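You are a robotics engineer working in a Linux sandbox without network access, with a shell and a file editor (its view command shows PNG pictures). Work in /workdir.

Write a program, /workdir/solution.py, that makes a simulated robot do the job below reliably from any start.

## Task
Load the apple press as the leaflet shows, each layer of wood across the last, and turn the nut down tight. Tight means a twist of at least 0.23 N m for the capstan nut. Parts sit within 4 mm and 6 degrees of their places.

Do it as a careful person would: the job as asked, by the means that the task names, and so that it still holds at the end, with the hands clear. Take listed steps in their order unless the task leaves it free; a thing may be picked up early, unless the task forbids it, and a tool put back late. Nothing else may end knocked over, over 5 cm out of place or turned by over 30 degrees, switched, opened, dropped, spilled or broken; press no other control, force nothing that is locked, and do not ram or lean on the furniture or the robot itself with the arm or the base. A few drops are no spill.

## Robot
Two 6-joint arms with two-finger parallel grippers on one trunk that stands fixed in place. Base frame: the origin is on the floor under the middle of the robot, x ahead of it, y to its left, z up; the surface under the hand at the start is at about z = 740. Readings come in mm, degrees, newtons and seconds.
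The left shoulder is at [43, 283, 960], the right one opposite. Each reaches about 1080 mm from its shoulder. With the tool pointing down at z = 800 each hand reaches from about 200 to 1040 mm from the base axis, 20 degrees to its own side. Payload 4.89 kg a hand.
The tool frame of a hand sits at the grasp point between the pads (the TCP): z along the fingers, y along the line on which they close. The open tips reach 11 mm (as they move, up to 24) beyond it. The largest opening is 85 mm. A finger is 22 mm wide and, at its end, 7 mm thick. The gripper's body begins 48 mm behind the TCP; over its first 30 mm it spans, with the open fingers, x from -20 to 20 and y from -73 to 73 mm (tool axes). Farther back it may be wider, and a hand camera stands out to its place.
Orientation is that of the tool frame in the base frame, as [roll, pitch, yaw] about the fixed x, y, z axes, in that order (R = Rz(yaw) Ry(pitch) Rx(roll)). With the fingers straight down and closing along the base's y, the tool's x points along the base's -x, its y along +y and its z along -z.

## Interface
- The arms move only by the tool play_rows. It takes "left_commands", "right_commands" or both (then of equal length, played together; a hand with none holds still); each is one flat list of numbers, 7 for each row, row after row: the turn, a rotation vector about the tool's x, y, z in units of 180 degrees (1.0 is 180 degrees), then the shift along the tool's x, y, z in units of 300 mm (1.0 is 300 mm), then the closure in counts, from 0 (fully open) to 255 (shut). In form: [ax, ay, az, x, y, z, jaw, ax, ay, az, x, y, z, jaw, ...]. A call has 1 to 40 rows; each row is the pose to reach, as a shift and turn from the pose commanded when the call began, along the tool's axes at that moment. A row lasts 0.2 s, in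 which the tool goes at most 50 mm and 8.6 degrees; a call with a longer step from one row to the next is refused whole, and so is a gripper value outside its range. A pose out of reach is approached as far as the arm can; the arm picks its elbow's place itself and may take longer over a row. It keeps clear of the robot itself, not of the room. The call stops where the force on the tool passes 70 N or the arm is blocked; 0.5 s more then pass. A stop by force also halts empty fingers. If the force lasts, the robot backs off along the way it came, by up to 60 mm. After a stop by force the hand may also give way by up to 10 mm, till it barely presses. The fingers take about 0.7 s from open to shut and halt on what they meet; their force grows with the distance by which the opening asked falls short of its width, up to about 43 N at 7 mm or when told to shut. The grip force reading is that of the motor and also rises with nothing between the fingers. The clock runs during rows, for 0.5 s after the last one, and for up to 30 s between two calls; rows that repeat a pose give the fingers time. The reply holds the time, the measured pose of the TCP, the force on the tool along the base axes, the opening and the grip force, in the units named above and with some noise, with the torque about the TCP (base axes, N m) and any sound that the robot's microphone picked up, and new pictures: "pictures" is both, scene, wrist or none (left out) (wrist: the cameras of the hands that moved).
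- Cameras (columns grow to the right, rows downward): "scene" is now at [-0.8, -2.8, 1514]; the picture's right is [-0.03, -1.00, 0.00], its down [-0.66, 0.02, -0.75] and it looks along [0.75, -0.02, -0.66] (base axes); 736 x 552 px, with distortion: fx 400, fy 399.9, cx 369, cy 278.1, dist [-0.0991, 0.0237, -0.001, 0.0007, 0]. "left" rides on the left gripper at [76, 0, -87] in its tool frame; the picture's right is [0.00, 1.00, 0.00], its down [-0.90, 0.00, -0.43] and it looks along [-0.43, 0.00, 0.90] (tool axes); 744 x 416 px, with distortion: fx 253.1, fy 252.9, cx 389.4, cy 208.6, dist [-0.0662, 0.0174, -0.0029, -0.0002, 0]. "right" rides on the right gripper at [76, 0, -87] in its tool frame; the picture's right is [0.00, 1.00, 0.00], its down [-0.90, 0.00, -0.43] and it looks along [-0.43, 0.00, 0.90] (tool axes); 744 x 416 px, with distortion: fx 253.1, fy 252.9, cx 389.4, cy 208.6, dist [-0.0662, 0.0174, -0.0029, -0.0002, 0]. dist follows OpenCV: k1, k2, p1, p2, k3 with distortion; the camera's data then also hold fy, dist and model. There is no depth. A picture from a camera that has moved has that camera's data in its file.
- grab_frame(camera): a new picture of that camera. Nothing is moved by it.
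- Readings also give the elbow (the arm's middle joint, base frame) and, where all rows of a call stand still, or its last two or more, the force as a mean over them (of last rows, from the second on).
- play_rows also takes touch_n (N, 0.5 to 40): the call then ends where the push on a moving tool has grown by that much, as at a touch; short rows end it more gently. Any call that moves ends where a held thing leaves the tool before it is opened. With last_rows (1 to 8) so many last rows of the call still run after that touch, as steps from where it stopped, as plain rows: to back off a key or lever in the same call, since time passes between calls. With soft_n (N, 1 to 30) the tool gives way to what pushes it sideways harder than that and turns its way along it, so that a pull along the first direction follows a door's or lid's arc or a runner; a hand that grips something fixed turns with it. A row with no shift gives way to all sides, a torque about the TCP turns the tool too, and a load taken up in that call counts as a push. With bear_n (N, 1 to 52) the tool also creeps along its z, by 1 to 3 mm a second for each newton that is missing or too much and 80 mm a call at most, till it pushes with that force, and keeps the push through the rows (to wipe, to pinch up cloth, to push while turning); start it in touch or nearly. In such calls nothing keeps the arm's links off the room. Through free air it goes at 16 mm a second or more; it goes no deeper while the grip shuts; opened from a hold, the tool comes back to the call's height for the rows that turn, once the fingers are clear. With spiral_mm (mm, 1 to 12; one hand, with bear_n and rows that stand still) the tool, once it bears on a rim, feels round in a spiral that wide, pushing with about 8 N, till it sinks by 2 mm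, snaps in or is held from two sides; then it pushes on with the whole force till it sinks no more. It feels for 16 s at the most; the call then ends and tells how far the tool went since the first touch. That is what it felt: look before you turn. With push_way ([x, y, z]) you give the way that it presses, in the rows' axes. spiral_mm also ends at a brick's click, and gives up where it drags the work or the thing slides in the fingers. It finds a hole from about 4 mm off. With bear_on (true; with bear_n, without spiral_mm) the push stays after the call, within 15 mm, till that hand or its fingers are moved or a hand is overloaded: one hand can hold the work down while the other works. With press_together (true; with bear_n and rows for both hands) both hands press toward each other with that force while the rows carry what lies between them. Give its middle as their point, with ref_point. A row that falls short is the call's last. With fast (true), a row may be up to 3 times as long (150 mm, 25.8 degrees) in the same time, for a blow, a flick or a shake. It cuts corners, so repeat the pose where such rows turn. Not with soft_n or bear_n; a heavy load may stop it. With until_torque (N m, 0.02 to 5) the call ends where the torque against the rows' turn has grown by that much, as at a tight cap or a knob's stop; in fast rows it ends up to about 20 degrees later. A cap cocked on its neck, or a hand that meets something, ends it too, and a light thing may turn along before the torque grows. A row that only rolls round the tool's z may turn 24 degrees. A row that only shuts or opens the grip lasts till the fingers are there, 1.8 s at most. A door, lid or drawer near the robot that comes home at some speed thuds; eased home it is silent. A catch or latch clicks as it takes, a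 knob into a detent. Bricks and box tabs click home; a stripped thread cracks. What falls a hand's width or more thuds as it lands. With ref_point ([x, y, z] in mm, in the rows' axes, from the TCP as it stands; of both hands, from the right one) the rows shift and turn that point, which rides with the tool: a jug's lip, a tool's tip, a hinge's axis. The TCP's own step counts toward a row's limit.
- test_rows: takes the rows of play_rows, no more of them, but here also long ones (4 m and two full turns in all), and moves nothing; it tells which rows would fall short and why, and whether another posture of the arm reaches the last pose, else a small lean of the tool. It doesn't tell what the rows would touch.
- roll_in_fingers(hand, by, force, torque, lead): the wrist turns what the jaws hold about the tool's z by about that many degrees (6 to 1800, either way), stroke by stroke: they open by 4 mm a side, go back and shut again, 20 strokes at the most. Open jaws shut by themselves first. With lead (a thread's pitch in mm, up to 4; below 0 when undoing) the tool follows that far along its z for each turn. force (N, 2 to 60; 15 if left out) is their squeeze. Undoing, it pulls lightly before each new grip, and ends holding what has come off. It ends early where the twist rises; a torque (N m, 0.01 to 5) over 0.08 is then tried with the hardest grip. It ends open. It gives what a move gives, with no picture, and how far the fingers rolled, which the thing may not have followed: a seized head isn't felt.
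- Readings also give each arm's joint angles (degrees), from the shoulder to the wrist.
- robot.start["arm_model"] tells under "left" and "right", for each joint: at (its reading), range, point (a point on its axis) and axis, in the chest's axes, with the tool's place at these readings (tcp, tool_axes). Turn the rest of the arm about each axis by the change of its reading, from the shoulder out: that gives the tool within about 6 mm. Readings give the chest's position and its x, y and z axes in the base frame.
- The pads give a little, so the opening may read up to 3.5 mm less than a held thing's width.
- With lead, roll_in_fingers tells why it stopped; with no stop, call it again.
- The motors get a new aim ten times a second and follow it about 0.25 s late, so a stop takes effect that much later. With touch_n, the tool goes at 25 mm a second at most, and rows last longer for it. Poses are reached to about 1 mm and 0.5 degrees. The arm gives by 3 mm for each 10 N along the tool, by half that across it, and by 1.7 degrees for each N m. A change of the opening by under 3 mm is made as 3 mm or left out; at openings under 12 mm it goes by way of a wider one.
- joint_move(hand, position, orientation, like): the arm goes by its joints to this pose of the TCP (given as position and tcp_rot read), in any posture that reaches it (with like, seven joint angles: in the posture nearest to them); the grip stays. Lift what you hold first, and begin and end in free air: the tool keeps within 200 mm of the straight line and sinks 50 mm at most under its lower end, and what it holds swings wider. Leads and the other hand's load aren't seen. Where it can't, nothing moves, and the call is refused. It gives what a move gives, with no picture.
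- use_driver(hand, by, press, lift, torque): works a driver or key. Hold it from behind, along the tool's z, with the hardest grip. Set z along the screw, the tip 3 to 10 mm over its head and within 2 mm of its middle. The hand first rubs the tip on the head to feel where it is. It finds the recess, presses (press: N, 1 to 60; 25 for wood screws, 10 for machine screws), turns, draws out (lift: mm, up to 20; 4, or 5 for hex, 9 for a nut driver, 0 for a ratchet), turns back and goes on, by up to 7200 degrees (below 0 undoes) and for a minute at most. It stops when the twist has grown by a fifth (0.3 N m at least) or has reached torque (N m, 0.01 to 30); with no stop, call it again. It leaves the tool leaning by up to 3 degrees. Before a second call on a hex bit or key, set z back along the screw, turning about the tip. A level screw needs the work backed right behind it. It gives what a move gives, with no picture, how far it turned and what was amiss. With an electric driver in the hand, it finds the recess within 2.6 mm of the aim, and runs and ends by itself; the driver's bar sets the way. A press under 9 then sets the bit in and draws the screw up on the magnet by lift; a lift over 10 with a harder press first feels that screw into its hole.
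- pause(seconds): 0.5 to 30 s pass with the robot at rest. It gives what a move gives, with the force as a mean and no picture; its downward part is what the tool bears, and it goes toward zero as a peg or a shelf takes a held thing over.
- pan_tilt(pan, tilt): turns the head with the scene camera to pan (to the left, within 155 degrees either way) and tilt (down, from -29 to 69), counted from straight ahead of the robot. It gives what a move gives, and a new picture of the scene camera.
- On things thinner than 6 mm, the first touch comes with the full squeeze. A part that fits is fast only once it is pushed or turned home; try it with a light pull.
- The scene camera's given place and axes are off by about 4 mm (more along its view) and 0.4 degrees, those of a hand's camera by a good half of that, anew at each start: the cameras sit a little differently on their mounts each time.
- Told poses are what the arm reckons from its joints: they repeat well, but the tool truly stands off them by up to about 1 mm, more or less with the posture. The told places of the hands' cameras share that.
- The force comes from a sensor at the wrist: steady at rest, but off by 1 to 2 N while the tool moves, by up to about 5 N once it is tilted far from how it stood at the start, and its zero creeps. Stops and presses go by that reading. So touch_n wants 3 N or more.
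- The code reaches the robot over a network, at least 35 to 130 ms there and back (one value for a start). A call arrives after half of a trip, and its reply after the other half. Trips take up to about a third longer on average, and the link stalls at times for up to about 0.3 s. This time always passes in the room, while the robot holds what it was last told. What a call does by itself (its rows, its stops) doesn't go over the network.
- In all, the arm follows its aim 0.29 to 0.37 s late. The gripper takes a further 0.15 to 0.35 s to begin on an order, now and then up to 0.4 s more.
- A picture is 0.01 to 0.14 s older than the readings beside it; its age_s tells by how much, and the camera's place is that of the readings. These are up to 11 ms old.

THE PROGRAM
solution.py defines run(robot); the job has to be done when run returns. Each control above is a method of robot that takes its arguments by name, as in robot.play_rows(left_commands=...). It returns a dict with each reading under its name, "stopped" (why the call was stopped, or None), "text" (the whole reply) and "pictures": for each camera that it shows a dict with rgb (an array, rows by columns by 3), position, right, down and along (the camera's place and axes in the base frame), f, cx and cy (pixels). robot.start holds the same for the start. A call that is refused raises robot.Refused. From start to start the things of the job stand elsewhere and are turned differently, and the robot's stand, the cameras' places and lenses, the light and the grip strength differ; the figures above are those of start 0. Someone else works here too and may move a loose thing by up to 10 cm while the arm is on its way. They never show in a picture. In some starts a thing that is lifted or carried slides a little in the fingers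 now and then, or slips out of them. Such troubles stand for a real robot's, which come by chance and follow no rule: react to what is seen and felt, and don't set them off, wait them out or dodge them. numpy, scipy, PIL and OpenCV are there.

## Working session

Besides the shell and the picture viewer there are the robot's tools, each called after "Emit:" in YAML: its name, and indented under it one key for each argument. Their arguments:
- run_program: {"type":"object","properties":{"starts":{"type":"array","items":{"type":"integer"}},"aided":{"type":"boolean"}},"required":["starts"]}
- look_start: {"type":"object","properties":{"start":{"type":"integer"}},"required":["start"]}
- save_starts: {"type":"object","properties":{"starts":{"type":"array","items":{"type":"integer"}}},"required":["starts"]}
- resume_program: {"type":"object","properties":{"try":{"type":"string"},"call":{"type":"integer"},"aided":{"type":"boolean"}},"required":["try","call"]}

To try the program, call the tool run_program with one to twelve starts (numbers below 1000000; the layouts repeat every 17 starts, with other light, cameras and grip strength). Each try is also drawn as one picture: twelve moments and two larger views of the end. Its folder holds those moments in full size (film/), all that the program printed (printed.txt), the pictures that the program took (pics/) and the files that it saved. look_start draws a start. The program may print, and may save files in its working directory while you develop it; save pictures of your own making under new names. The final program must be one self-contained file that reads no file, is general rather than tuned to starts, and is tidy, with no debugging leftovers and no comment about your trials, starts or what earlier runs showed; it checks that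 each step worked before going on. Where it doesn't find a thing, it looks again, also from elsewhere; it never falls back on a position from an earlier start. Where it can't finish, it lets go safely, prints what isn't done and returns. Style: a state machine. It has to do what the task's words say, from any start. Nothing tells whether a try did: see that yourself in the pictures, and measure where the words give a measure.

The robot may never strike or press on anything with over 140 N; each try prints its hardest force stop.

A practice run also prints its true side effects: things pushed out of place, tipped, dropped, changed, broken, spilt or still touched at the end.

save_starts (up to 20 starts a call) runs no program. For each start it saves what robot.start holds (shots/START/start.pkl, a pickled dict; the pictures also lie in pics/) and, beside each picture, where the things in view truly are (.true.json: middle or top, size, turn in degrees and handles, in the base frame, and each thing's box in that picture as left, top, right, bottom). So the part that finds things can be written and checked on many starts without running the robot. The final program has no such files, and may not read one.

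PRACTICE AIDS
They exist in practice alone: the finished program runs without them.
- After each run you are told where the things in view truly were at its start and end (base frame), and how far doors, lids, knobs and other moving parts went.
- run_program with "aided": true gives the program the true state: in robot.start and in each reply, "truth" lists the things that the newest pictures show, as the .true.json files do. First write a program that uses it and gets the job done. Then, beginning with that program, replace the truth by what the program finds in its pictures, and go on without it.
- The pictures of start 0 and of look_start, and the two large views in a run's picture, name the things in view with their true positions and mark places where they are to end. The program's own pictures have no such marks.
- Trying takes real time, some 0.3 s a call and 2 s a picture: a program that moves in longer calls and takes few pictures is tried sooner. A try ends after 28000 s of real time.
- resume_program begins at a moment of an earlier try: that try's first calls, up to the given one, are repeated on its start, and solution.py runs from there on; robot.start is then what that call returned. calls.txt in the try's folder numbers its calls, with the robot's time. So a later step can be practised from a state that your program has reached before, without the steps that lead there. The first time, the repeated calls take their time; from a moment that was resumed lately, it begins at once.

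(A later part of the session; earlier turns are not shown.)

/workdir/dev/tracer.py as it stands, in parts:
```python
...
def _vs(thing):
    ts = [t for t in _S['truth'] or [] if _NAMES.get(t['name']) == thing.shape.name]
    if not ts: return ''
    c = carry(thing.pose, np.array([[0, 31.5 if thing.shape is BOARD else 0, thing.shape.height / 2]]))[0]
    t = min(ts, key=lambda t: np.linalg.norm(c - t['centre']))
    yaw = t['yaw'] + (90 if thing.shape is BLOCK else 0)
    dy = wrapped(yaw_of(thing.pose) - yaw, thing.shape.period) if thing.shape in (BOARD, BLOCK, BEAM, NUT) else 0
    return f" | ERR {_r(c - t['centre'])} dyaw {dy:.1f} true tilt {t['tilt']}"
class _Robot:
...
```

View /workdir/runs/015_start0/film.png

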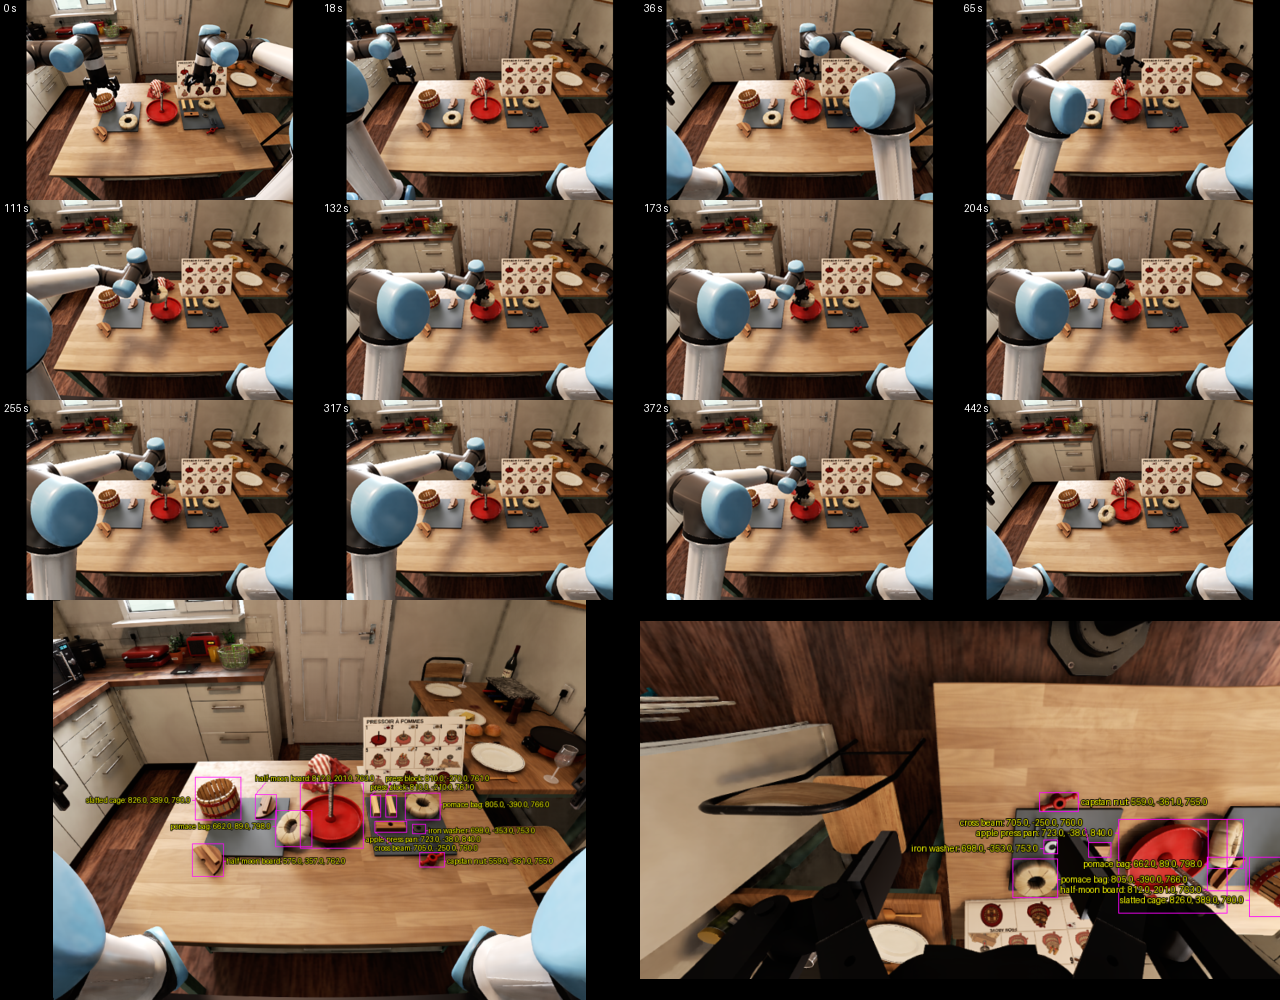

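```bash
cd /workdir && for k in 16 6 10; do echo "#### $k"; grep -E "mounts|plan |SETBACK|fit\[(check|measure_load|follow_pan)|cpu|== NUDGE" runs/015_start$k/log.txt | awk '/measure_load/{n++; if(n%2==0) next} 1' | sed 's/    fit//; s/true tilt/tt/' | cut -c1-150 | head -80; done
```

```text
#### 16
   mounts [[-1.62, 0.64, -1.44, -0.06, -0.01, -0.19], [-0.5, -1.02, -1.97, 0.14, 0.02, 0.01]]
   cpu 15 s
   plan bag left cost 7.0 place 0 grip at [-41.3, 23.8, 34.5] lean 18 askew 0 open 60
[measure_load] bag n1 m0.61 moved [-0.2, -0.0, -0.2] [806.2, -72.1, 967.8] yaw -35.5 tilt 1.7 | ERR [-0.3, -0.1, -0.7] dyaw 0.0 tt 1
[follow_pan] pan n1 m0.71 moved [-1.4, -0.7, 0.0] [807.6, -78.6, 739.6] yaw -0.2 tilt 0.0 | ERR [-1.4, 0.4, -0.4] dyaw 0.0 tt 0
[measure_load] bag n1 m0.61 moved [0.3, -0.2, 0.9] [806.4, -74.0, 785.2] yaw -34.6 tilt 2.5 | ERR [0.1, -0.3, -0.3] dyaw 0.0 tt 3
[follow_pan] pan n1 m0.80 moved [0.4, -0.1, -0.0] [808.0, -78.7, 739.6] yaw -0.2 tilt 0.0 | ERR [-1.1, 0.3, -0.4] dyaw 0.0 tt 0
[check] bag n1 m0.60 moved [1.1, -2.6, -0.4] [807.6, -76.3, 779.2] yaw -35.1 tilt 1.8 | ERR [-0.8, 1.1, -0.3] dyaw 0.0 tt 0
== NUDGE at call 71
[follow_pan] pan n1 m0.79 moved [0.4, -0.0, -0.0] [808.3, -78.7, 739.6] yaw -0.2 tilt 0.0 | ERR [-0.7, 0.3, -0.4] dyaw 0.0 tt 0
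[check] bag n1 m0.58 moved [0.0, 0.6, -0.5] [808.3, -78.4, 779.0] yaw -34.8 tilt 1.6 | ERR [-0.0, -0.0, -0.5] dyaw 0.0 tt 0
   plan bag right cost 8.1 place 0 grip at [-33.7, 33.7, 34.5] lean 18 askew 0 open 60
[measure_load] bag n1 m0.64 moved [2.0, 0.6, 1.5] [811.8, -84.8, 969.3] yaw 144.8 tilt 0.8 | ERR [1.6, 3.1, -0.2] dyaw 0.0 tt 0
[follow_pan] pan n1 m0.65 moved [1.0, 1.4, 0.0] [809.3, -77.3, 739.6] yaw -0.2 tilt 0.0 | ERR [0.3, 1.8, -0.4] dyaw 0.0 tt 0
[measure_load] bag n1 m0.63 moved [-0.4, -0.0, 0.1] [809.8, -84.4, 813.8] yaw 144.8 tilt 0.1 | ERR [0.8, 2.6, 0.3] dyaw 0.0 tt 1
[follow_pan] pan n1 m0.80 moved [0.1, -0.2, 0.0] [809.4, -77.5, 739.6] yaw -0.2 tilt 0.0 | ERR [0.4, 1.5, -0.4] dyaw 0.0 tt 0
[check] bag n1 m0.57 moved [-0.1, -0.7, 0.0] [809.8, -85.0, 812.6] yaw 144.6 tilt 0.3 | ERR [0.7, 1.9, 0.1] dyaw 0.0 tt 0
== NUDGE at call 102
[follow_pan] pan n1 m0.78 moved [-0.2, 0.2, 0.0] [809.2, -77.3, 739.6] yaw -0.2 tilt 0.0 | ERR [0.2, 1.7, -0.4] dyaw 0.0 tt 0
[check] bag n1 m0.58 moved [-0.2, 0.8, -0.3] [809.2, -76.5, 812.2] yaw 143.8 tilt 0.5 | ERR [1.2, 2.3, -0.3] dyaw 0.0 tt 0
   plan cage left cost 6.8 place 0 grip at [-69.1, 20.3, 93.5] lean 0 askew 0 open 28
[measure_load] cage n1 m0.76 moved [-1.1, -0.3, -2.0] [808.6, -77.1, 967.5] yaw -13.4 tilt 0.6 | ERR [-0.1, -0.4, -0.0] dyaw 0.0 tt 1
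[follow_pan] pan n1 m0.67 moved [-1.0, -1.8, 0.0] [808.2, -79.2, 739.6] yaw -0.2 tilt 0.0 | ERR [-0.8, -0.2, -0.4] dyaw 0.0 tt 0
[measure_load] cage n1 m0.66 moved [0.3, -0.2, -0.0] [808.9, -79.3, 779.7] yaw -13.4 tilt 0.2 | ERR [-0.1, -1.2, -0.8] dyaw 0.0 tt 0
[follow_pan] pan n1 m0.69 moved [-0.4, -0.1, 0.0] [807.8, -79.3, 739.6] yaw -0.2 tilt 0.0 | ERR [-1.2, -0.3, -0.4] dyaw 0.0 tt 0
[check] cage n1 m0.87 moved [-1.5, 1.4, -0.1] [807.3, -77.5, 779.7] yaw -13.4 tilt 0.4 | ERR [-0.6, 0.2, 0.2] dyaw 0.0 tt 0
   plan half-moon board left cost 7.9 place 1 grip at [25.2, 32.0, 38.8] lean 22 askew 0 open 32
[measure_load] half-moon board n1 m0.60 moved [-0.1, -1.0, -1.2] [807.8, -80.0, 966.4] yaw 85.2 tilt 0.6 | ERR [0.4, 0.6, 0.5] dyaw 0.2 tt 1
[follow_pan] pan n1 m0.68 moved [0.5, 1.1, 0.0] [808.3, -78.2, 739.6] yaw -0.2 tilt 0.0 | ERR [-0.7, 0.8, -0.4] dyaw 0.0 tt 0
[measure_load] half-moon board n1 m0.52 moved [0.0, -1.0, -0.8] [806.7, -79.3, 845.8] yaw 84.7 tilt 1.4 | ERR [-0.4, -0.6, 0.3] dyaw 0.7 tt 0
[follow_pan] pan n1 m0.65 moved [-0.6, -1.1, 0.0] [807.7, -79.3, 739.6] yaw -0.2 tilt 0.0 | ERR [-1.3, -0.3, -0.4] dyaw 0.0 tt 0
[check] half-moon board n1 m0.78 moved [-1.1, 0.4, -0.1] [805.7, -79.2, 845.7] yaw 84.4 tilt 1.2 | ERR [-1.5, -0.2, 0.2] dyaw 0.4 tt 0
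   plan half-moon board left cost 12.0 place 0 grip at [-29.0, 32.0, 38.6] lean 32 askew 0 open 32
[measure_load] half-moon board n1 m0.63 moved [-0.1, -0.0, 0.3] [809.2, -79.1, 967.2] yaw -95.5 tilt 1.6 | ERR [-0.7, 0.6, -0.2] dyaw -0.5 tt 1
[follow_pan] pan n1 m0.69 moved [0.8, 1.3, 0.0] [808.5, -78.1, 739.6] yaw -0.2 tilt 0.0 | ERR [-0.5, 1.0, -0.4] dyaw 0.0 tt 0
[measure_load] half-moon board n1 m0.43 moved [0.9, -1.4, 1.5] [811.6, -78.6, 847.7] yaw -96.2 tilt 3.1 | ERR [0.5, -0.6, 1.3] dyaw -2.2 tt 1
[follow_pan] pan n1 m0.67 moved [-0.6, -1.1, 0.0] [807.9, -79.1, 739.6] yaw -0.2 tilt 0.0 | ERR [-1.1, -0.1, -0.4] dyaw 0.0 tt 0
[check] half-moon board n1 m0.75 moved [-1.1, 0.8, -0.4] [810.4, -78.8, 847.3] yaw -94.5 tilt 2.2 | ERR [-1.5, 0.4, 1.9] dyaw 0.5 tt 0
   plan block right cost 6.3 place 0 grip at [32.0, -0.0, 35.0] lean 12 askew 0 open 38
   cpu 6 s
[measure_load] block n1 m0.74 moved [1.7, 1.1, 0.5] [806.9, -108.7, 969.0] yaw 174.3 tilt 0.4 | ERR [1.9, 1.4, -0.0] dyaw 0.3 tt 0
[follow_pan] pan n1 m0.68 moved [1.6, 1.6, 0.0] [809.5, -77.5, 739.6] yaw -0.2 tilt 0.0 | ERR [0.5, 1.5, -0.4] dyaw 0.0 tt 0
[measure_load] block n1 m0.84 moved [-0.3, 0.3, 0.4] [806.2, -106.4, 872.4] yaw 174.9 tilt 0.5 | ERR [2.3, 1.5, 0.4] dyaw -0.1 tt 1
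[follow_pan] pan n1 m0.77 moved [-0.3, 0.0, 0.0] [809.3, -77.5, 739.6] yaw -0.2 tilt 0.0 | ERR [0.3, 1.6, -0.4] dyaw 0.0 tt 0
[check] block n1 m0.77 moved [-1.2, -0.4, -0.1] [805.0, -106.9, 872.3] yaw 175.0 tilt 0.2 | ERR [1.0, 1.1, 0.3] dyaw 0.0 tt 0
   plan block right cost 6.5 place 0 grip at [-32.0, 0.0, 35.0] lean 12 askew 0 open 38
[measure_load] block n1 m0.78 moved [0.8, 1.8, 0.1] [812.7, -45.7, 968.0] yaw -5.5 tilt 0.7 | ERR [1.9, 1.3, 0.0] dyaw 0.5 tt 1
[follow_pan] pan n1 m0.64 moved [0.4, -0.1, 0.0] [809.7, -77.5, 739.6] yaw -0.2 tilt 0.0 | ERR [0.7, 1.5, -0.4] dyaw 0.0 tt 0
[measure_load] block n1 m0.63 moved [-0.3, 0.0, -0.3] [812.4, -47.7, 872.0] yaw -5.1 tilt 0.2 | ERR [2.4, 1.4, 0.0] dyaw 0.9 tt 1
[follow_pan] pan n1 m0.77 moved [-0.5, 0.1, 0.0] [809.2, -77.5, 739.6] yaw -0.2 tilt 0.0 | ERR [0.1, 1.6, -0.4] dyaw 0.0 tt 0
[check] block n1 m0.89 moved [-1.7, -0.3, 0.0] [810.7, -48.0, 872.0] yaw -5.6 tilt 0.2 | ERR [0.7, 1.0, 0.0] dyaw 0.4 tt 0
   plan beam right cost 29.1 place 0 grip at [-32.3, 3.3, 34.6] lean 33 askew 8 open 50
[measure_load] beam n1 m0.74 moved [0.2, 1.6, 0.8] [809.8, -76.4, 969.1] yaw 82.9 tilt 2.1 | ERR [0.4, 2.7, 0.1] dyaw -0.1 tt 2
[follow_pan] pan n1 m0.66 moved [-0.1, -0.4, 0.0] [809.1, -77.9, 739.6] yaw -0.2 tilt 0.0 | ERR [0.1, 1.1, -0.4] dyaw 0.0 tt 0
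[measure_load] beam n1 m0.63 moved [0.3, 0.5, 0.5] [809.0, -76.7, 903.6] yaw 84.0 tilt 0.8 | ERR [0.9, 3.2, 0.6] dyaw 0.0 tt 1
[measure_load] beam n1 m0.62 moved [0.4, 0.1, 0.3] [810.0, -76.6, 896.8] yaw 84.8 tilt 1.4 | ERR [0.8, 3.3, 0.8] dyaw -0.2 tt 2
[follow_pan] pan n1 m0.81 moved [0.5, 0.5, 0.0] [809.6, -77.4, 739.6] yaw -0.2 tilt 0.0 | ERR [0.6, 1.6, -0.4] dyaw 0.0 tt 0
[check] beam n1 m0.61 moved [0.7, -1.8, -0.1] [810.6, -78.5, 896.6] yaw 84.4 tilt 0.5 | ERR [1.6, 1.5, 2.6] dyaw 0.4 tt 0
   plan washer right cost 4.8 place 0 grip at [-1.3, -4.9, 26.1] lean 13 askew 0 open 56
[measure_load] washer n1 m0.67 moved [0.6, 1.1, -0.1] [810.6, -76.4, 967.3] yaw 4.4 tilt 0.4 | ERR [0.6, 2.6, -0.2] dyaw 0.0 tt 0
[follow_pan] pan n1 m0.58 moved [-0.2, 0.3, 0.0] [809.4, -77.1, 739.6] yaw -0.2 tilt 0.0 | ERR [0.4, 1.9, -0.4] dyaw 0.0 tt 0
[measure_load] washer n1 m0.49 moved [0.4, 0.0, -0.1] [809.8, -76.9, 914.0] yaw 4.4 tilt 2.1 | ERR [0.8, 2.9, -0.5] dyaw 0.0 tt 0
[follow_pan] pan n1 m0.79 moved [0.3, -0.2, 0.0] [809.7, -77.3, 739.6] yaw -0.2 tilt 0.0 | ERR [0.7, 1.7, -0.4] dyaw 0.0 tt 0
[check] washer n1 m0.78 moved [-0.2, -1.1, -0.3] [809.6, -78.1, 913.7] yaw 4.4 tilt 2.1 | ERR [0.6, 1.8, 0.2] dyaw 0.0 tt 0
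   plan nut right cost 3.5 place 0 grip at [-4.9, 0.0, 30.5] lean 12 askew 0 open 46
[measure_load] nut n1 m0.59 moved [0.3, 1.3, 0.1] [809.7, -75.6, 969.1] yaw 84.3 tilt 2.6 | ERR [-0.3, 1.7, 0.1] dyaw -0.7 tt 5
[follow_pan] pan n1 m0.60 moved [-0.3, 0.0, 0.0] [809.3, -77.3, 739.6] yaw -0.2 tilt 0.0 | ERR [0.3, 1.7, -0.4] dyaw 0.0 tt 0
[measure_load] nut n1 m0.57 moved [0.1, 0.7, -0.7] [809.0, -77.0, 932.4] yaw 84.8 tilt 2.1 | ERR [0.1, 2.5, -0.7] dyaw -1.2 tt 0
[follow_pan] pan n1 m0.81 moved [0.4, -0.1, 0.0] [809.7, -77.3, 739.6] yaw -0.2 tilt 0.0 | ERR [0.7, 1.7, -0.4] dyaw 0.0 tt 0
[check] nut n1 m0.57 moved [0.0, -1.3, 0.0] [809.2, -78.4, 932.4] yaw 88.6 tilt 2.5 | ERR [0.1, 1.3, -0.6] dyaw 2.6 tt 0
#### 6
   mounts [[-1.21, 0.31, 3.65, -0.12, 0.24, 0.08], [1.11, -0.85, 0.9, 0.07, -0.17, -0.0]]
   cpu 15 s
   plan bag left cost 5.9 place 0 grip at [-33.7, -33.7, 34.5] lean 18 askew 0 open 60
[measure_load] bag n1 m0.67 moved [-1.2, -0.6, -0.7] [847.9, -25.8, 967.9] yaw -94.5 tilt 1.4 | ERR [0.8, -1.4, 0.4] dyaw 0.0 tt 1
[follow_pan] pan n1 m0.64 moved [0.3, -0.6, -0.0] [854.7, -30.1, 740.3] yaw 0.1 tilt 0.1 | ERR [-0.2, -0.1, 0.3] dyaw 0.0 tt 0
[measure_load] bag n1 m0.68 moved [-0.1, 0.2, -0.0] [849.9, -26.4, 789.0] yaw -94.6 tilt 0.7 | ERR [0.9, -1.2, -0.5] dyaw 0.0 tt 1
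[follow_pan] pan n1 m0.75 moved [-0.3, 0.3, -0.0] [854.4, -29.8, 740.3] yaw 0.1 tilt 0.1 | ERR [-0.4, 0.2, 0.3] dyaw 0.0 tt 0
[check] bag n1 m0.65 moved [3.4, -2.0, -0.4] [853.3, -28.3, 779.9] yaw -94.7 tilt 0.3 | ERR [-0.8, 0.8, 0.4] dyaw 0.0 tt 0
== NUDGE at call 72
[follow_pan] pan n1 m0.74 moved [0.3, -0.1, 0.0] [854.7, -29.9, 740.3] yaw 0.1 tilt 0.1 | ERR [-0.2, 0.1, 0.3] dyaw 0.0 tt 0
[check] bag n1 m0.63 moved [-1.4, 0.8, -0.2] [853.2, -29.1, 780.0] yaw -94.4 tilt 0.3 | ERR [-0.8, 0.0, 0.5] dyaw 0.0 tt 0
== NUDGE at call 81
[follow_pan] pan n1 m0.73 moved [-0.3, -0.2, -0.0] [854.5, -30.1, 740.3] yaw 0.1 tilt 0.1 | ERR [-0.4, -0.1, 0.3] dyaw 0.0 tt 0
[check] bag n1 m0.66 moved [-0.6, 0.8, -0.4] [854.2, -29.1, 779.9] yaw -94.9 tilt 0.1 | ERR [-0.8, -0.1, 0.4] dyaw 0.0 tt 0
   plan bag right cost 6.9 place 0 grip at [-23.8, 41.3, 34.5] lean 18 askew 0 open 60
[measure_load] bag n1 m0.67 moved [1.3, 1.2, 0.2] [849.6, -32.3, 968.8] yaw 86.3 tilt 0.9 | ERR [0.5, 1.9, 0.3] dyaw 0.0 tt 0
[follow_pan] pan n1 m0.66 moved [-0.9, 1.8, 0.0] [853.5, -28.2, 740.3] yaw 0.1 tilt 0.1 | ERR [-1.4, 1.8, 0.3] dyaw 0.0 tt 0
[measure_load] bag n1 m0.64 moved [0.1, 0.1, 0.1] [847.1, -30.7, 813.7] yaw 85.7 tilt 0.3 | ERR [1.1, 2.4, 0.2] dyaw 0.0 tt 1
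[follow_pan] pan n1 m0.75 moved [0.1, 0.4, 0.0] [853.7, -27.9, 740.3] yaw 0.1 tilt 0.1 | ERR [-1.2, 2.2, 0.3] dyaw 0.0 tt 0
[check] bag n1 m0.62 moved [-1.6, -0.4, -0.5] [845.4, -31.0, 812.8] yaw 85.9 tilt 0.1 | ERR [-0.5, 2.0, 0.3] dyaw 0.0 tt 0
== NUDGE at call 113
[follow_pan] pan n1 m0.75 moved [-0.2, -0.3, 0.0] [853.4, -28.1, 740.3] yaw 0.1 tilt 0.1 | ERR [-1.4, 1.9, 0.3] dyaw 0.0 tt 0
[check] bag n1 m0.63 moved [-0.9, -1.2, -0.2] [852.8, -29.1, 813.1] yaw 87.1 tilt 0.4 | ERR [-2.1, 1.9, 0.6] dyaw 0.0 tt 0
   plan cage left cost 7.3 place 0 grip at [-69.1, -20.3, 93.5] lean 0 askew 0 open 28
[measure_load] cage n1 m0.72 moved [0.5, 0.7, -1.7] [854.0, -28.0, 966.8] yaw -43.7 tilt 1.1 | ERR [0.8, -1.0, 0.3] dyaw 0.0 tt 1
[follow_pan] pan n1 m0.64 moved [1.5, -1.7, -0.0] [855.0, -29.8, 740.3] yaw 0.1 tilt 0.1 | ERR [0.1, 0.2, 0.3] dyaw 0.0 tt 0
[measure_load] cage n1 m0.63 moved [0.1, -0.1, -0.1] [854.8, -30.7, 780.1] yaw -45.4 tilt 0.0 | ERR [0.9, -0.7, -0.4] dyaw 0.0 tt 0
[follow_pan] pan n1 m0.66 moved [-0.5, -0.7, 0.0] [854.5, -30.5, 740.3] yaw 0.1 tilt 0.1 | ERR [-0.3, -0.5, 0.3] dyaw 0.0 tt 0
[check] cage n1 m0.87 moved [-0.9, 1.1, 0.0] [853.9, -29.1, 780.1] yaw -45.3 tilt 0.6 | ERR [-0.0, 0.4, 0.6] dyaw 0.0 tt 0
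   plan half-moon board left cost 8.1 place 1 grip at [25.2, 32.0, 38.8] lean 22 askew 0 open 32
   cpu 4 s
[measure_load] half-moon board n1 m0.69 moved [0.2, 0.1, -0.4] [853.5, -29.9, 968.1] yaw 85.9 tilt 1.6 | ERR [-0.1, 0.6, -0.4] dyaw -0.1 tt 1
[follow_pan] pan n1 m0.72 moved [0.3, 0.8, -0.0] [854.8, -29.7, 740.3] yaw 0.1 tilt 0.1 | ERR [-0.0, 0.4, 0.3] dyaw 0.0 tt 0
[measure_load] half-moon board n1 m0.77 moved [-0.2, 0.4, 0.1] [853.9, -29.6, 846.7] yaw 85.5 tilt 1.0 | ERR [0.5, 1.1, -0.4] dyaw -0.5 tt 0
[follow_pan] pan n1 m0.69 moved [-0.3, 0.1, 0.0] [854.5, -29.6, 740.3] yaw 0.1 tilt 0.1 | ERR [-0.3, 0.4, 0.3] dyaw 0.0 tt 0
[check] half-moon board n1 m0.73 moved [-0.2, -0.2, -0.0] [853.7, -29.6, 846.6] yaw 85.5 tilt 0.6 | ERR [0.3, -0.0, 0.6] dyaw -0.5 tt 0
   plan half-moon board left cost 27.4 place 0 grip at [-28.8, 28.6, 38.9] lean 33 askew 8 open 32
[measure_load] half-moon board n1 m0.66 moved [0.5, -0.9, -0.6] [856.9, -32.4, 966.1] yaw -90.4 tilt 4.3 | ERR [-0.7, 0.4, 1.5] dyaw 0.6 tt 4
[follow_pan] pan n1 m0.79 moved [-0.1, 0.4, -0.0] [854.4, -29.2, 740.3] yaw 0.1 tilt 0.1 | ERR [-0.5, 0.9, 0.3] dyaw 0.0 tt 0
[measure_load] half-moon board n1 m0.73 moved [-0.0, -0.1, -1.4] [856.0, -29.7, 845.7] yaw -94.0 tilt 1.4 | ERR [-0.7, 1.4, -0.0] dyaw 0.0 tt 0
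[follow_pan] pan n1 m0.70 moved [0.1, -0.5, 0.0] [854.5, -29.6, 740.3] yaw 0.1 tilt 0.1 | ERR [-0.4, 0.4, 0.3] dyaw 0.0 tt 0
[check] half-moon board n1 m0.77 moved [0.2, -0.3, 0.1] [856.2, -29.6, 845.9] yaw -94.6 tilt 0.8 | ERR [-0.5, 0.1, 0.0] dyaw -0.6 tt 0
   plan block right cost 6.0 place 0 grip at [-32.0, 0.0, 35.0] lean 12 askew 0 open 38
   cpu 3 s
[measure_load] block n1 m0.79 moved [1.7, 1.6, -0.2] [853.2, -57.7, 966.9] yaw -4.2 tilt 0.4 | ERR [-0.7, 2.3, 0.9] dyaw -0.2 tt 1
[follow_pan] pan n1 m0.69 moved [-0.8, 1.5, 0.0] [853.7, -28.1, 740.3] yaw 0.1 tilt 0.1 | ERR [-1.2, 1.9, 0.3] dyaw 0.0 tt 0
[measure_load] block n1 m0.84 moved [0.3, 0.3, -0.5] [851.7, -58.1, 873.0] yaw -4.2 tilt 0.9 | ERR [-0.5, 1.8, -0.0] dyaw -0.2 tt 1
[follow_pan] pan n1 m0.70 moved [-0.1, 0.3, 0.0] [853.5, -27.8, 740.3] yaw 0.1 tilt 0.1 | ERR [-1.3, 2.2, 0.3] dyaw 0.0 tt 0
[check] block n1 m0.79 moved [-1.4, 0.3, -0.1] [850.2, -58.0, 872.9] yaw -3.9 tilt 1.1 | ERR [-0.8, 2.2, 0.9] dyaw 0.1 tt 0
   plan block right cost 7.2 place 0 grip at [-32.0, 0.0, 35.0] lean 12 askew 0 open 38
[measure_load] block n1 m0.84 moved [1.5, 1.7, 0.0] [857.4, 3.3, 968.5] yaw -4.5 tilt 0.2 | ERR [-0.6, 2.3, 0.5] dyaw -0.5 tt 1
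[follow_pan] pan n1 m0.66 moved [-0.3, -0.5, 0.0] [853.2, -28.4, 740.3] yaw 0.1 tilt 0.1 | ERR [-1.7, 1.7, 0.3] dyaw 0.0 tt 0
[measure_load] block n1 m0.81 moved [0.4, 0.1, -0.1] [856.5, 1.6, 872.4] yaw -3.9 tilt 0.5 | ERR [0.5, 2.5, -0.6] dyaw 0.1 tt 1
[follow_pan] pan n1 m0.69 moved [0.4, 0.2, 0.0] [853.5, -28.1, 740.3] yaw 0.1 tilt 0.1 | ERR [-1.3, 1.9, 0.3] dyaw 0.0 tt 0
[check] block n1 m0.72 moved [-1.0, 0.3, -0.2] [855.5, 2.1, 872.3] yaw -3.2 tilt 1.4 | ERR [-0.5, 2.8, 0.3] dyaw 0.8 tt 0
   plan beam right cost 6.7 place 0 grip at [-8.8, -0.0, 33.8] lean 22 askew 0 open 50
[measure_load] beam n1 m0.79 moved [0.7, 0.1, -0.4] [853.3, -28.5, 967.9] yaw 86.2 tilt 3.3 | ERR [-0.1, 1.4, -0.1] dyaw 0.2 tt 5
[follow_pan] pan n1 m0.68 moved [-0.2, -0.3, 0.0] [853.3, -28.4, 740.3] yaw 0.1 tilt 0.1 | ERR [-1.5, 1.6, 0.3] dyaw 0.0 tt 0
[measure_load] beam n1 m0.61 moved [0.4, -0.2, -0.2] [854.0, -29.0, 895.3] yaw 85.7 tilt 0.7 | ERR [0.2, 1.0, 0.3] dyaw -0.3 tt 1
[follow_pan] pan n1 m0.81 moved [0.1, 0.6, 0.0] [853.4, -27.8, 740.3] yaw 0.1 tilt 0.1 | ERR [-1.4, 2.3, 0.3] dyaw 0.0 tt 0
[check] beam n1 m0.71 moved [-0.7, 0.4, -0.1] [853.3, -28.7, 895.2] yaw 85.4 tilt 0.6 | ERR [-0.6, 1.4, 1.2] dyaw -0.6 tt 0
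   plan washer right cost 7.9 place 0 grip at [-5.0, 0.0, 26.1] lean 13 askew 0 open 56
** SETBACK the washer is not between the fingers (0 mm)
   mounts [[-1.21, 0.31, 3.65, -0.12, 0.24, 0.08], [1.11, -0.85, 0.9, 0.07, -0.17, -0.0]]
   plan washer right cost 8.9 place 0 grip at [4.9, -1.3, 26.1] lean 13 askew 0 open 56
** SETBACK the washer is not between the fingers (0 mm)
   mounts [[-1.21, 0.31, 3.65, -0.12, 0.24, 0.08], [1.11, -0.85, 0.9, 0.07, -0.17, -0.0]]
   plan washer right cost 13.5 place 0 grip at [-3.6, -3.6, 26.1] lean 13 askew 0 open 56
** SETBACK stopped in row 3 (right hand): the held thing left the tool; the commanded pose is now the measured one
   mounts [[-1.21, 0.31, 3.65, -0.12, 0.24, 0.08], [1.11, -0.85, 0.9, 0.07, -0.17, -0.0]]
   plan washer right cost 15.0 place 0 grip at [-2.5, 4.4, 26.1] lean 13 askew 0 open 56
[measure_load] washer n1 m0.72 moved [0.5, 2.8, 0.8] [853.5, -25.0, 969.3] yaw 145.7 tilt 0.9 | ERR [-1.6, 2.0, 0.8] dyaw 0.0 tt 2
[follow_pan] pan n1 m0.67 moved [-0.3, -0.7, 0.0] [853.1, -28.4, 740.3] yaw 0.1 tilt 0.1 | ERR [-1.7, 1.6, 0.3] dyaw 0.0 tt 0
[measure_load] washer n1 m0.51 moved [-0.0, 0.8, -0.2] [853.0, -27.6, 914.3] yaw 145.8 tilt 0.2 | ERR [-2.0, 2.4, 0.8] dyaw 0.0 tt 0
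[follow_pan] pan n1 m0.72 moved [0.1, 0.1, 0.0] [853.3, -28.3, 740.3] yaw 0.1 tilt 0.1 | ERR [-1.6, 1.7, 0.3] dyaw 0.0 tt 0
[check] washer n1 m0.76 moved [0.0, -1.4, -0.2] [853.0, -29.0, 914.0] yaw 145.8 tilt 0.0 | ERR [-2.0, 1.0, 0.5] dyaw 0.0 tt 0
   plan nut right cost 7.4 place 0 grip at [-8.6, 2.2, 31.1] lean 22 askew 0 open 46
[measure_load] nut n1 m0.53 moved [0.4, 1.3, -0.5] [854.2, -27.3, 967.3] yaw 25.5 tilt 1.7 | ERR [-1.1, 2.1, 0.3] dyaw -0.5 tt 2
[follow_pan] pan n1 m0.61 moved [-0.2, 0.2, 0.0] [853.1, -28.0, 740.3] yaw 0.1 tilt 0.1 | ERR [-1.8, 2.0, 0.3] dyaw 0.0 tt 0
[measure_load] nut n1 m0.58 moved [1.0, 0.3, 0.0] [854.6, -28.1, 933.9] yaw 26.3 tilt 0.9 | ERR [0.4, 2.1, 0.9] dyaw 0.3 tt 2
#### 10
   mounts [[-0.46, 0.31, 1.97, -0.08, -0.05, 0.1], [2.92, -0.14, 3.19, -0.03, -0.01, -0.15]]
   cpu 15 s
   plan bag left cost 7.0 place 0 grip at [23.8, 41.3, 34.5] lean 18 askew 0 open 60
[measure_load] bag n1 m0.62 moved [-0.8, 0.1, -0.3] [740.6, 37.5, 967.2] yaw 29.3 tilt 1.4 | ERR [0.2, -0.5, -0.3] dyaw 0.0 tt 0
[follow_pan] pan n1 m0.70 moved [-0.5, 0.7, -0.0] [739.9, 30.5, 739.8] yaw -0.1 tilt 0.0 | ERR [-0.1, 0.4, -0.2] dyaw 0.0 tt 0
[measure_load] bag n1 m0.65 moved [0.0, -0.0, -0.3] [740.6, 36.5, 788.6] yaw 30.4 tilt 0.7 | ERR [-0.5, -1.3, -0.9] dyaw 0.0 tt 1
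[follow_pan] pan n1 m0.77 moved [0.1, -0.4, 0.0] [740.1, 30.1, 739.8] yaw -0.1 tilt 0.0 | ERR [0.0, 0.0, -0.2] dyaw 0.0 tt 0
[check] bag n1 m0.65 moved [-0.7, -5.7, -0.4] [739.9, 30.8, 779.5] yaw 31.5 tilt 0.8 | ERR [-1.2, -0.0, -0.0] dyaw 0.0 tt 0
   plan bag right cost 8.1 place 0 grip at [23.8, 41.3, 34.5] lean 18 askew 0 open 60
[measure_load] bag n1 m0.61 moved [0.4, -0.5, 0.8] [734.1, 27.0, 968.3] yaw 151.4 tilt 0.9 | ERR [1.2, -0.2, -0.2] dyaw 0.0 tt 1
[follow_pan] pan n1 m0.57 moved [1.0, -0.5, 0.0] [741.1, 29.6, 739.8] yaw -0.1 tilt 0.0 | ERR [1.1, -0.4, -0.2] dyaw 0.0 tt 0
[measure_load] bag n1 m0.60 moved [0.1, 0.2, 0.3] [735.0, 26.5, 813.8] yaw 150.1 tilt 0.5 | ERR [0.9, 0.4, -0.7] dyaw 0.0 tt 1
[follow_pan] pan n1 m0.74 moved [-0.1, -0.0, 0.0] [741.1, 29.6, 739.8] yaw -0.1 tilt 0.0 | ERR [1.0, -0.5, -0.2] dyaw 0.0 tt 0
[check] bag n1 m0.59 moved [0.5, 0.2, -0.0] [735.4, 26.8, 812.8] yaw 149.0 tilt 0.8 | ERR [1.4, -0.4, 0.3] dyaw 0.0 tt 0
== NUDGE at call 93
[follow_pan] pan n1 m0.74 moved [-0.4, 0.1, -0.0] [740.6, 29.7, 739.8] yaw -0.1 tilt 0.0 | ERR [0.6, -0.4, -0.2] dyaw 0.0 tt 0
[check] bag n1 m0.54 moved [0.3, 1.3, -0.1] [741.4, 31.1, 812.7] yaw 149.1 tilt 1.2 | ERR [0.3, -0.2, 0.2] dyaw 0.0 tt 0
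   plan cage right cost 3.8 place 0 grip at [47.1, -54.4, 93.5] lean 0 askew 0 open 28
[measure_load] cage n1 m0.65 moved [2.9, -0.3, -1.6] [743.8, 29.2, 967.4] yaw -59.3 tilt 0.4 | ERR [0.9, 0.4, -0.1] dyaw 0.0 tt 0
[follow_pan] pan n1 m0.65 moved [0.3, 0.1, -0.0] [741.0, 29.8, 739.8] yaw -0.1 tilt 0.0 | ERR [0.9, -0.2, -0.2] dyaw 0.0 tt 0
[measure_load] cage n1 m0.55 moved [0.0, 0.2, -0.6] [741.4, 30.2, 779.6] yaw -57.1 tilt 0.3 | ERR [1.3, 1.0, -0.9] dyaw 0.0 tt 0
[follow_pan] pan n1 m0.71 moved [-0.4, -0.2, 0.0] [740.6, 29.6, 739.8] yaw -0.1 tilt 0.0 | ERR [0.6, -0.5, -0.2] dyaw 0.0 tt 0
[check] cage n1 m0.85 moved [-0.5, -0.7, 0.2] [740.8, 29.5, 779.8] yaw -57.2 tilt 0.3 | ERR [0.7, 0.3, 0.3] dyaw 0.0 tt 0
   plan half-moon board right cost 7.3 place 1 grip at [25.2, 32.0, 38.8] lean 22 askew 0 open 32
   cpu 5 s
[measure_load] half-moon board n1 m0.61 moved [1.3, -0.2, -0.9] [743.0, 29.6, 966.4] yaw -89.7 tilt 0.9 | ERR [0.3, -0.1, -0.2] dyaw 0.3 tt 0
[follow_pan] pan n1 m0.57 moved [0.1, -0.2, 0.0] [740.7, 29.4, 739.8] yaw -0.1 tilt 0.0 | ERR [0.7, -0.6, -0.2] dyaw 0.0 tt 0
[measure_load] half-moon board n1 m0.39 moved [0.3, 1.2, 0.1] [742.7, 30.1, 845.8] yaw -90.0 tilt 1.9 | ERR [-0.2, 1.4, 0.6] dyaw 0.0 tt 0
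[follow_pan] pan n1 m0.71 moved [-0.1, 0.1, 0.0] [740.6, 29.6, 739.8] yaw -0.1 tilt 0.0 | ERR [0.6, -0.5, -0.2] dyaw 0.0 tt 0
[check] half-moon board n1 m0.76 moved [-0.1, -1.9, 0.0] [742.5, 28.3, 845.9] yaw -89.9 tilt 1.6 | ERR [-0.3, -0.4, 0.6] dyaw 0.1 tt 0
   plan half-moon board right cost 7.8 place 0 grip at [-25.2, 32.0, 38.8] lean 22 askew 0 open 32
[measure_load] half-moon board n1 m0.59 moved [0.6, 0.6, -0.7] [739.4, 30.4, 967.6] yaw 90.4 tilt 0.4 | ERR [-0.2, 0.3, -0.5] dyaw -0.6 tt 0
[follow_pan] pan n1 m0.51 moved [0.2, -0.4, 0.0] [740.8, 29.2, 739.8] yaw -0.1 tilt 0.0 | ERR [0.8, -0.9, -0.2] dyaw 0.0 tt 0
[measure_load] half-moon board n1 m0.53 moved [-0.6, 1.6, -0.1] [739.4, 30.6, 846.5] yaw 89.9 tilt 1.2 | ERR [-0.3, 1.8, 0.1] dyaw -0.1 tt 0
[follow_pan] pan n1 m0.71 moved [-0.2, 0.2, 0.0] [740.6, 29.4, 739.8] yaw -0.1 tilt 0.0 | ERR [0.6, -0.7, -0.2] dyaw 0.0 tt 0
[check] half-moon board n1 m0.79 moved [0.5, -2.7, 0.1] [739.7, 27.9, 846.2] yaw 89.9 tilt 0.6 | ERR [0.2, -0.9, 0.2] dyaw -0.1 tt 0
   plan block left cost 6.5 place 1 grip at [-32.0, 0.0, 35.0] lean 12 askew 0 open 38
   cpu 7 s
[measure_load] block n1 m0.69 moved [1.1, -1.3, 0.3] [741.7, -1.9, 968.2] yaw 0.3 tilt 0.7 | ERR [0.6, 0.2, -0.8] dyaw 0.3 tt 1
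[follow_pan] pan n1 m0.62 moved [-1.1, 0.6, 0.0] [739.6, 30.0, 739.8] yaw -0.1 tilt 0.0 | ERR [-0.5, -0.0, -0.2] dyaw 0.0 tt 0
[measure_load] block n1 m0.75 moved [-0.2, -0.1, -0.2] [739.5, 0.4, 871.4] yaw 0.1 tilt 0.5 | ERR [0.6, -0.5, -0.6] dyaw 0.1 tt 1
[follow_pan] pan n1 m0.67 moved [0.4, -0.1, 0.0] [739.9, 30.0, 739.8] yaw -0.1 tilt 0.0 | ERR [-0.1, -0.1, -0.2] dyaw 0.0 tt 0
[check] block n1 m0.77 moved [-1.2, -0.9, -0.2] [738.3, -0.9, 871.2] yaw -0.2 tilt 2.4 | ERR [-0.6, -1.4, -0.8] dyaw -0.2 tt 0
   plan block left cost 6.9 place 0 grip at [-36.0, -0.0, 33.3] lean 0 askew 0 open 38
[measure_load] block n1 m0.84 moved [0.1, -0.7, -0.2] [739.9, 59.6, 968.2] yaw -179.7 tilt 0.9 | ERR [-0.3, -0.5, -0.8] dyaw 0.3 tt 1
[follow_pan] pan n1 m0.66 moved [-0.2, -0.2, 0.0] [739.8, 29.8, 739.8] yaw -0.1 tilt 0.0 | ERR [-0.3, -0.3, -0.2] dyaw 0.0 tt 0
[measure_load] block n1 m0.91 moved [0.4, -0.0, 0.0] [740.1, 59.8, 871.5] yaw -179.7 tilt 0.3 | ERR [0.0, -0.2, -0.5] dyaw 0.3 tt 0
[follow_pan] pan n1 m0.73 moved [0.2, 0.4, 0.0] [740.0, 30.2, 739.8] yaw -0.1 tilt 0.0 | ERR [-0.0, 0.1, -0.2] dyaw 0.0 tt 0
[check] block n1 m0.83 moved [-0.4, 0.5, -0.1] [739.6, 60.4, 871.4] yaw -179.6 tilt 0.5 | ERR [-0.4, 0.3, -0.6] dyaw 0.4 tt 0
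   plan beam left cost 4.8 place 0 grip at [0.0, -0.0, 31.4] lean 0 askew 0 open 50
[measure_load] beam n1 m0.72 moved [-0.5, 0.3, -0.3] [739.0, 30.7, 967.8] yaw -90.0 tilt 1.1 | ERR [-0.2, 0.6, -0.2] dyaw 0.0 tt 1
[follow_pan] pan n1 m0.63 moved [0.2, -0.2, 0.0] [740.3, 30.0, 739.8] yaw -0.1 tilt 0.0 | ERR [0.2, -0.1, -0.2] dyaw 0.0 tt 0
[measure_load] beam n1 m0.59 moved [0.1, -0.0, -0.1] [740.1, 30.5, 893.6] yaw -89.6 tilt 0.1 | ERR [0.1, 0.5, -0.4] dyaw 0.4 tt 0
[follow_pan] pan n1 m0.74 moved [-0.5, 0.3, 0.0] [739.8, 30.3, 739.8] yaw -0.1 tilt 0.0 | ERR [-0.3, 0.2, -0.2] dyaw 0.0 tt 0
[check] beam n1 m0.71 moved [-0.4, -0.2, 0.0] [739.7, 30.3, 893.6] yaw -89.5 tilt 0.0 | ERR [-0.3, 0.3, -0.4] dyaw 0.5 tt 0
   plan washer left cost 7.6 place 0 grip at [1.4, -2.4, 25.4] lean 7 askew 0 open 56
[measure_load] washer n1 m0.61 moved [0.3, 1.0, -0.9] [740.4, 30.9, 967.0] yaw 150.4 tilt 0.6 | ERR [0.4, 0.9, -0.5] dyaw 0.0 tt 1
[follow_pan] pan n1 m0.63 moved [0.3, -0.0, 0.0] [740.0, 30.3, 739.8] yaw -0.1 tilt 0.0 | ERR [-0.0, 0.2, -0.2] dyaw 0.0 tt 0
[measure_load] washer n1 m0.54 moved [-0.2, 0.2, 0.0] [739.2, 30.8, 913.2] yaw 150.5 tilt 1.2 | ERR [0.3, 0.9, -1.3] dyaw 0.0 tt 1
[follow_pan] pan n1 m0.73 moved [-0.2, -0.3, -0.0] [739.9, 30.0, 739.8] yaw -0.1 tilt 0.0 | ERR [-0.2, -0.0, -0.2] dyaw 0.0 tt 0
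[check] washer n1 m0.72 moved [-0.3, -0.8, -0.2] [738.9, 30.0, 913.0] yaw 150.5 tilt 1.3 | ERR [-0.0, 0.0, -0.5] dyaw 0.0 tt 0
   plan nut left cost 3.4 place 0 grip at [-0.0, 0.0, 28.7] lean 0 askew 0 open 46
[measure_load] nut n1 m0.48 moved [-0.8, -0.9, -1.0] [740.3, 29.6, 967.7] yaw -111.2 tilt 4.6 | ERR [-0.1, 0.5, -0.3] dyaw -1.2 tt 2
[follow_pan] pan n1 m0.72 moved [0.6, -0.2, 0.0] [740.4, 29.8, 739.8] yaw -0.1 tilt 0.0 | ERR [0.4, -0.3, -0.2] dyaw 0.0 tt 0
[measure_load] nut n1 m0.54 moved [-0.2, -0.8, -0.6] [740.1, 30.1, 932.2] yaw -110.4 tilt 2.1 | ERR [-0.2, -0.4, -0.8] dyaw -2.4 tt 0
[follow_pan] pan n1 m0.77 moved [-0.4, 0.2, 0.0] [740.0, 30.0, 739.8] yaw -0.1 tilt 0.0 | ERR [0.0, -0.1, -0.2] dyaw 0.0 tt 0
[check] nut n1 m0.55 moved [0.2, 0.4, 0.0] [740.4, 30.6, 932.2] yaw -107.3 tilt 2.9 | ERR [0.0, -0.0, -0.8] dyaw 0.7 tt 0
```

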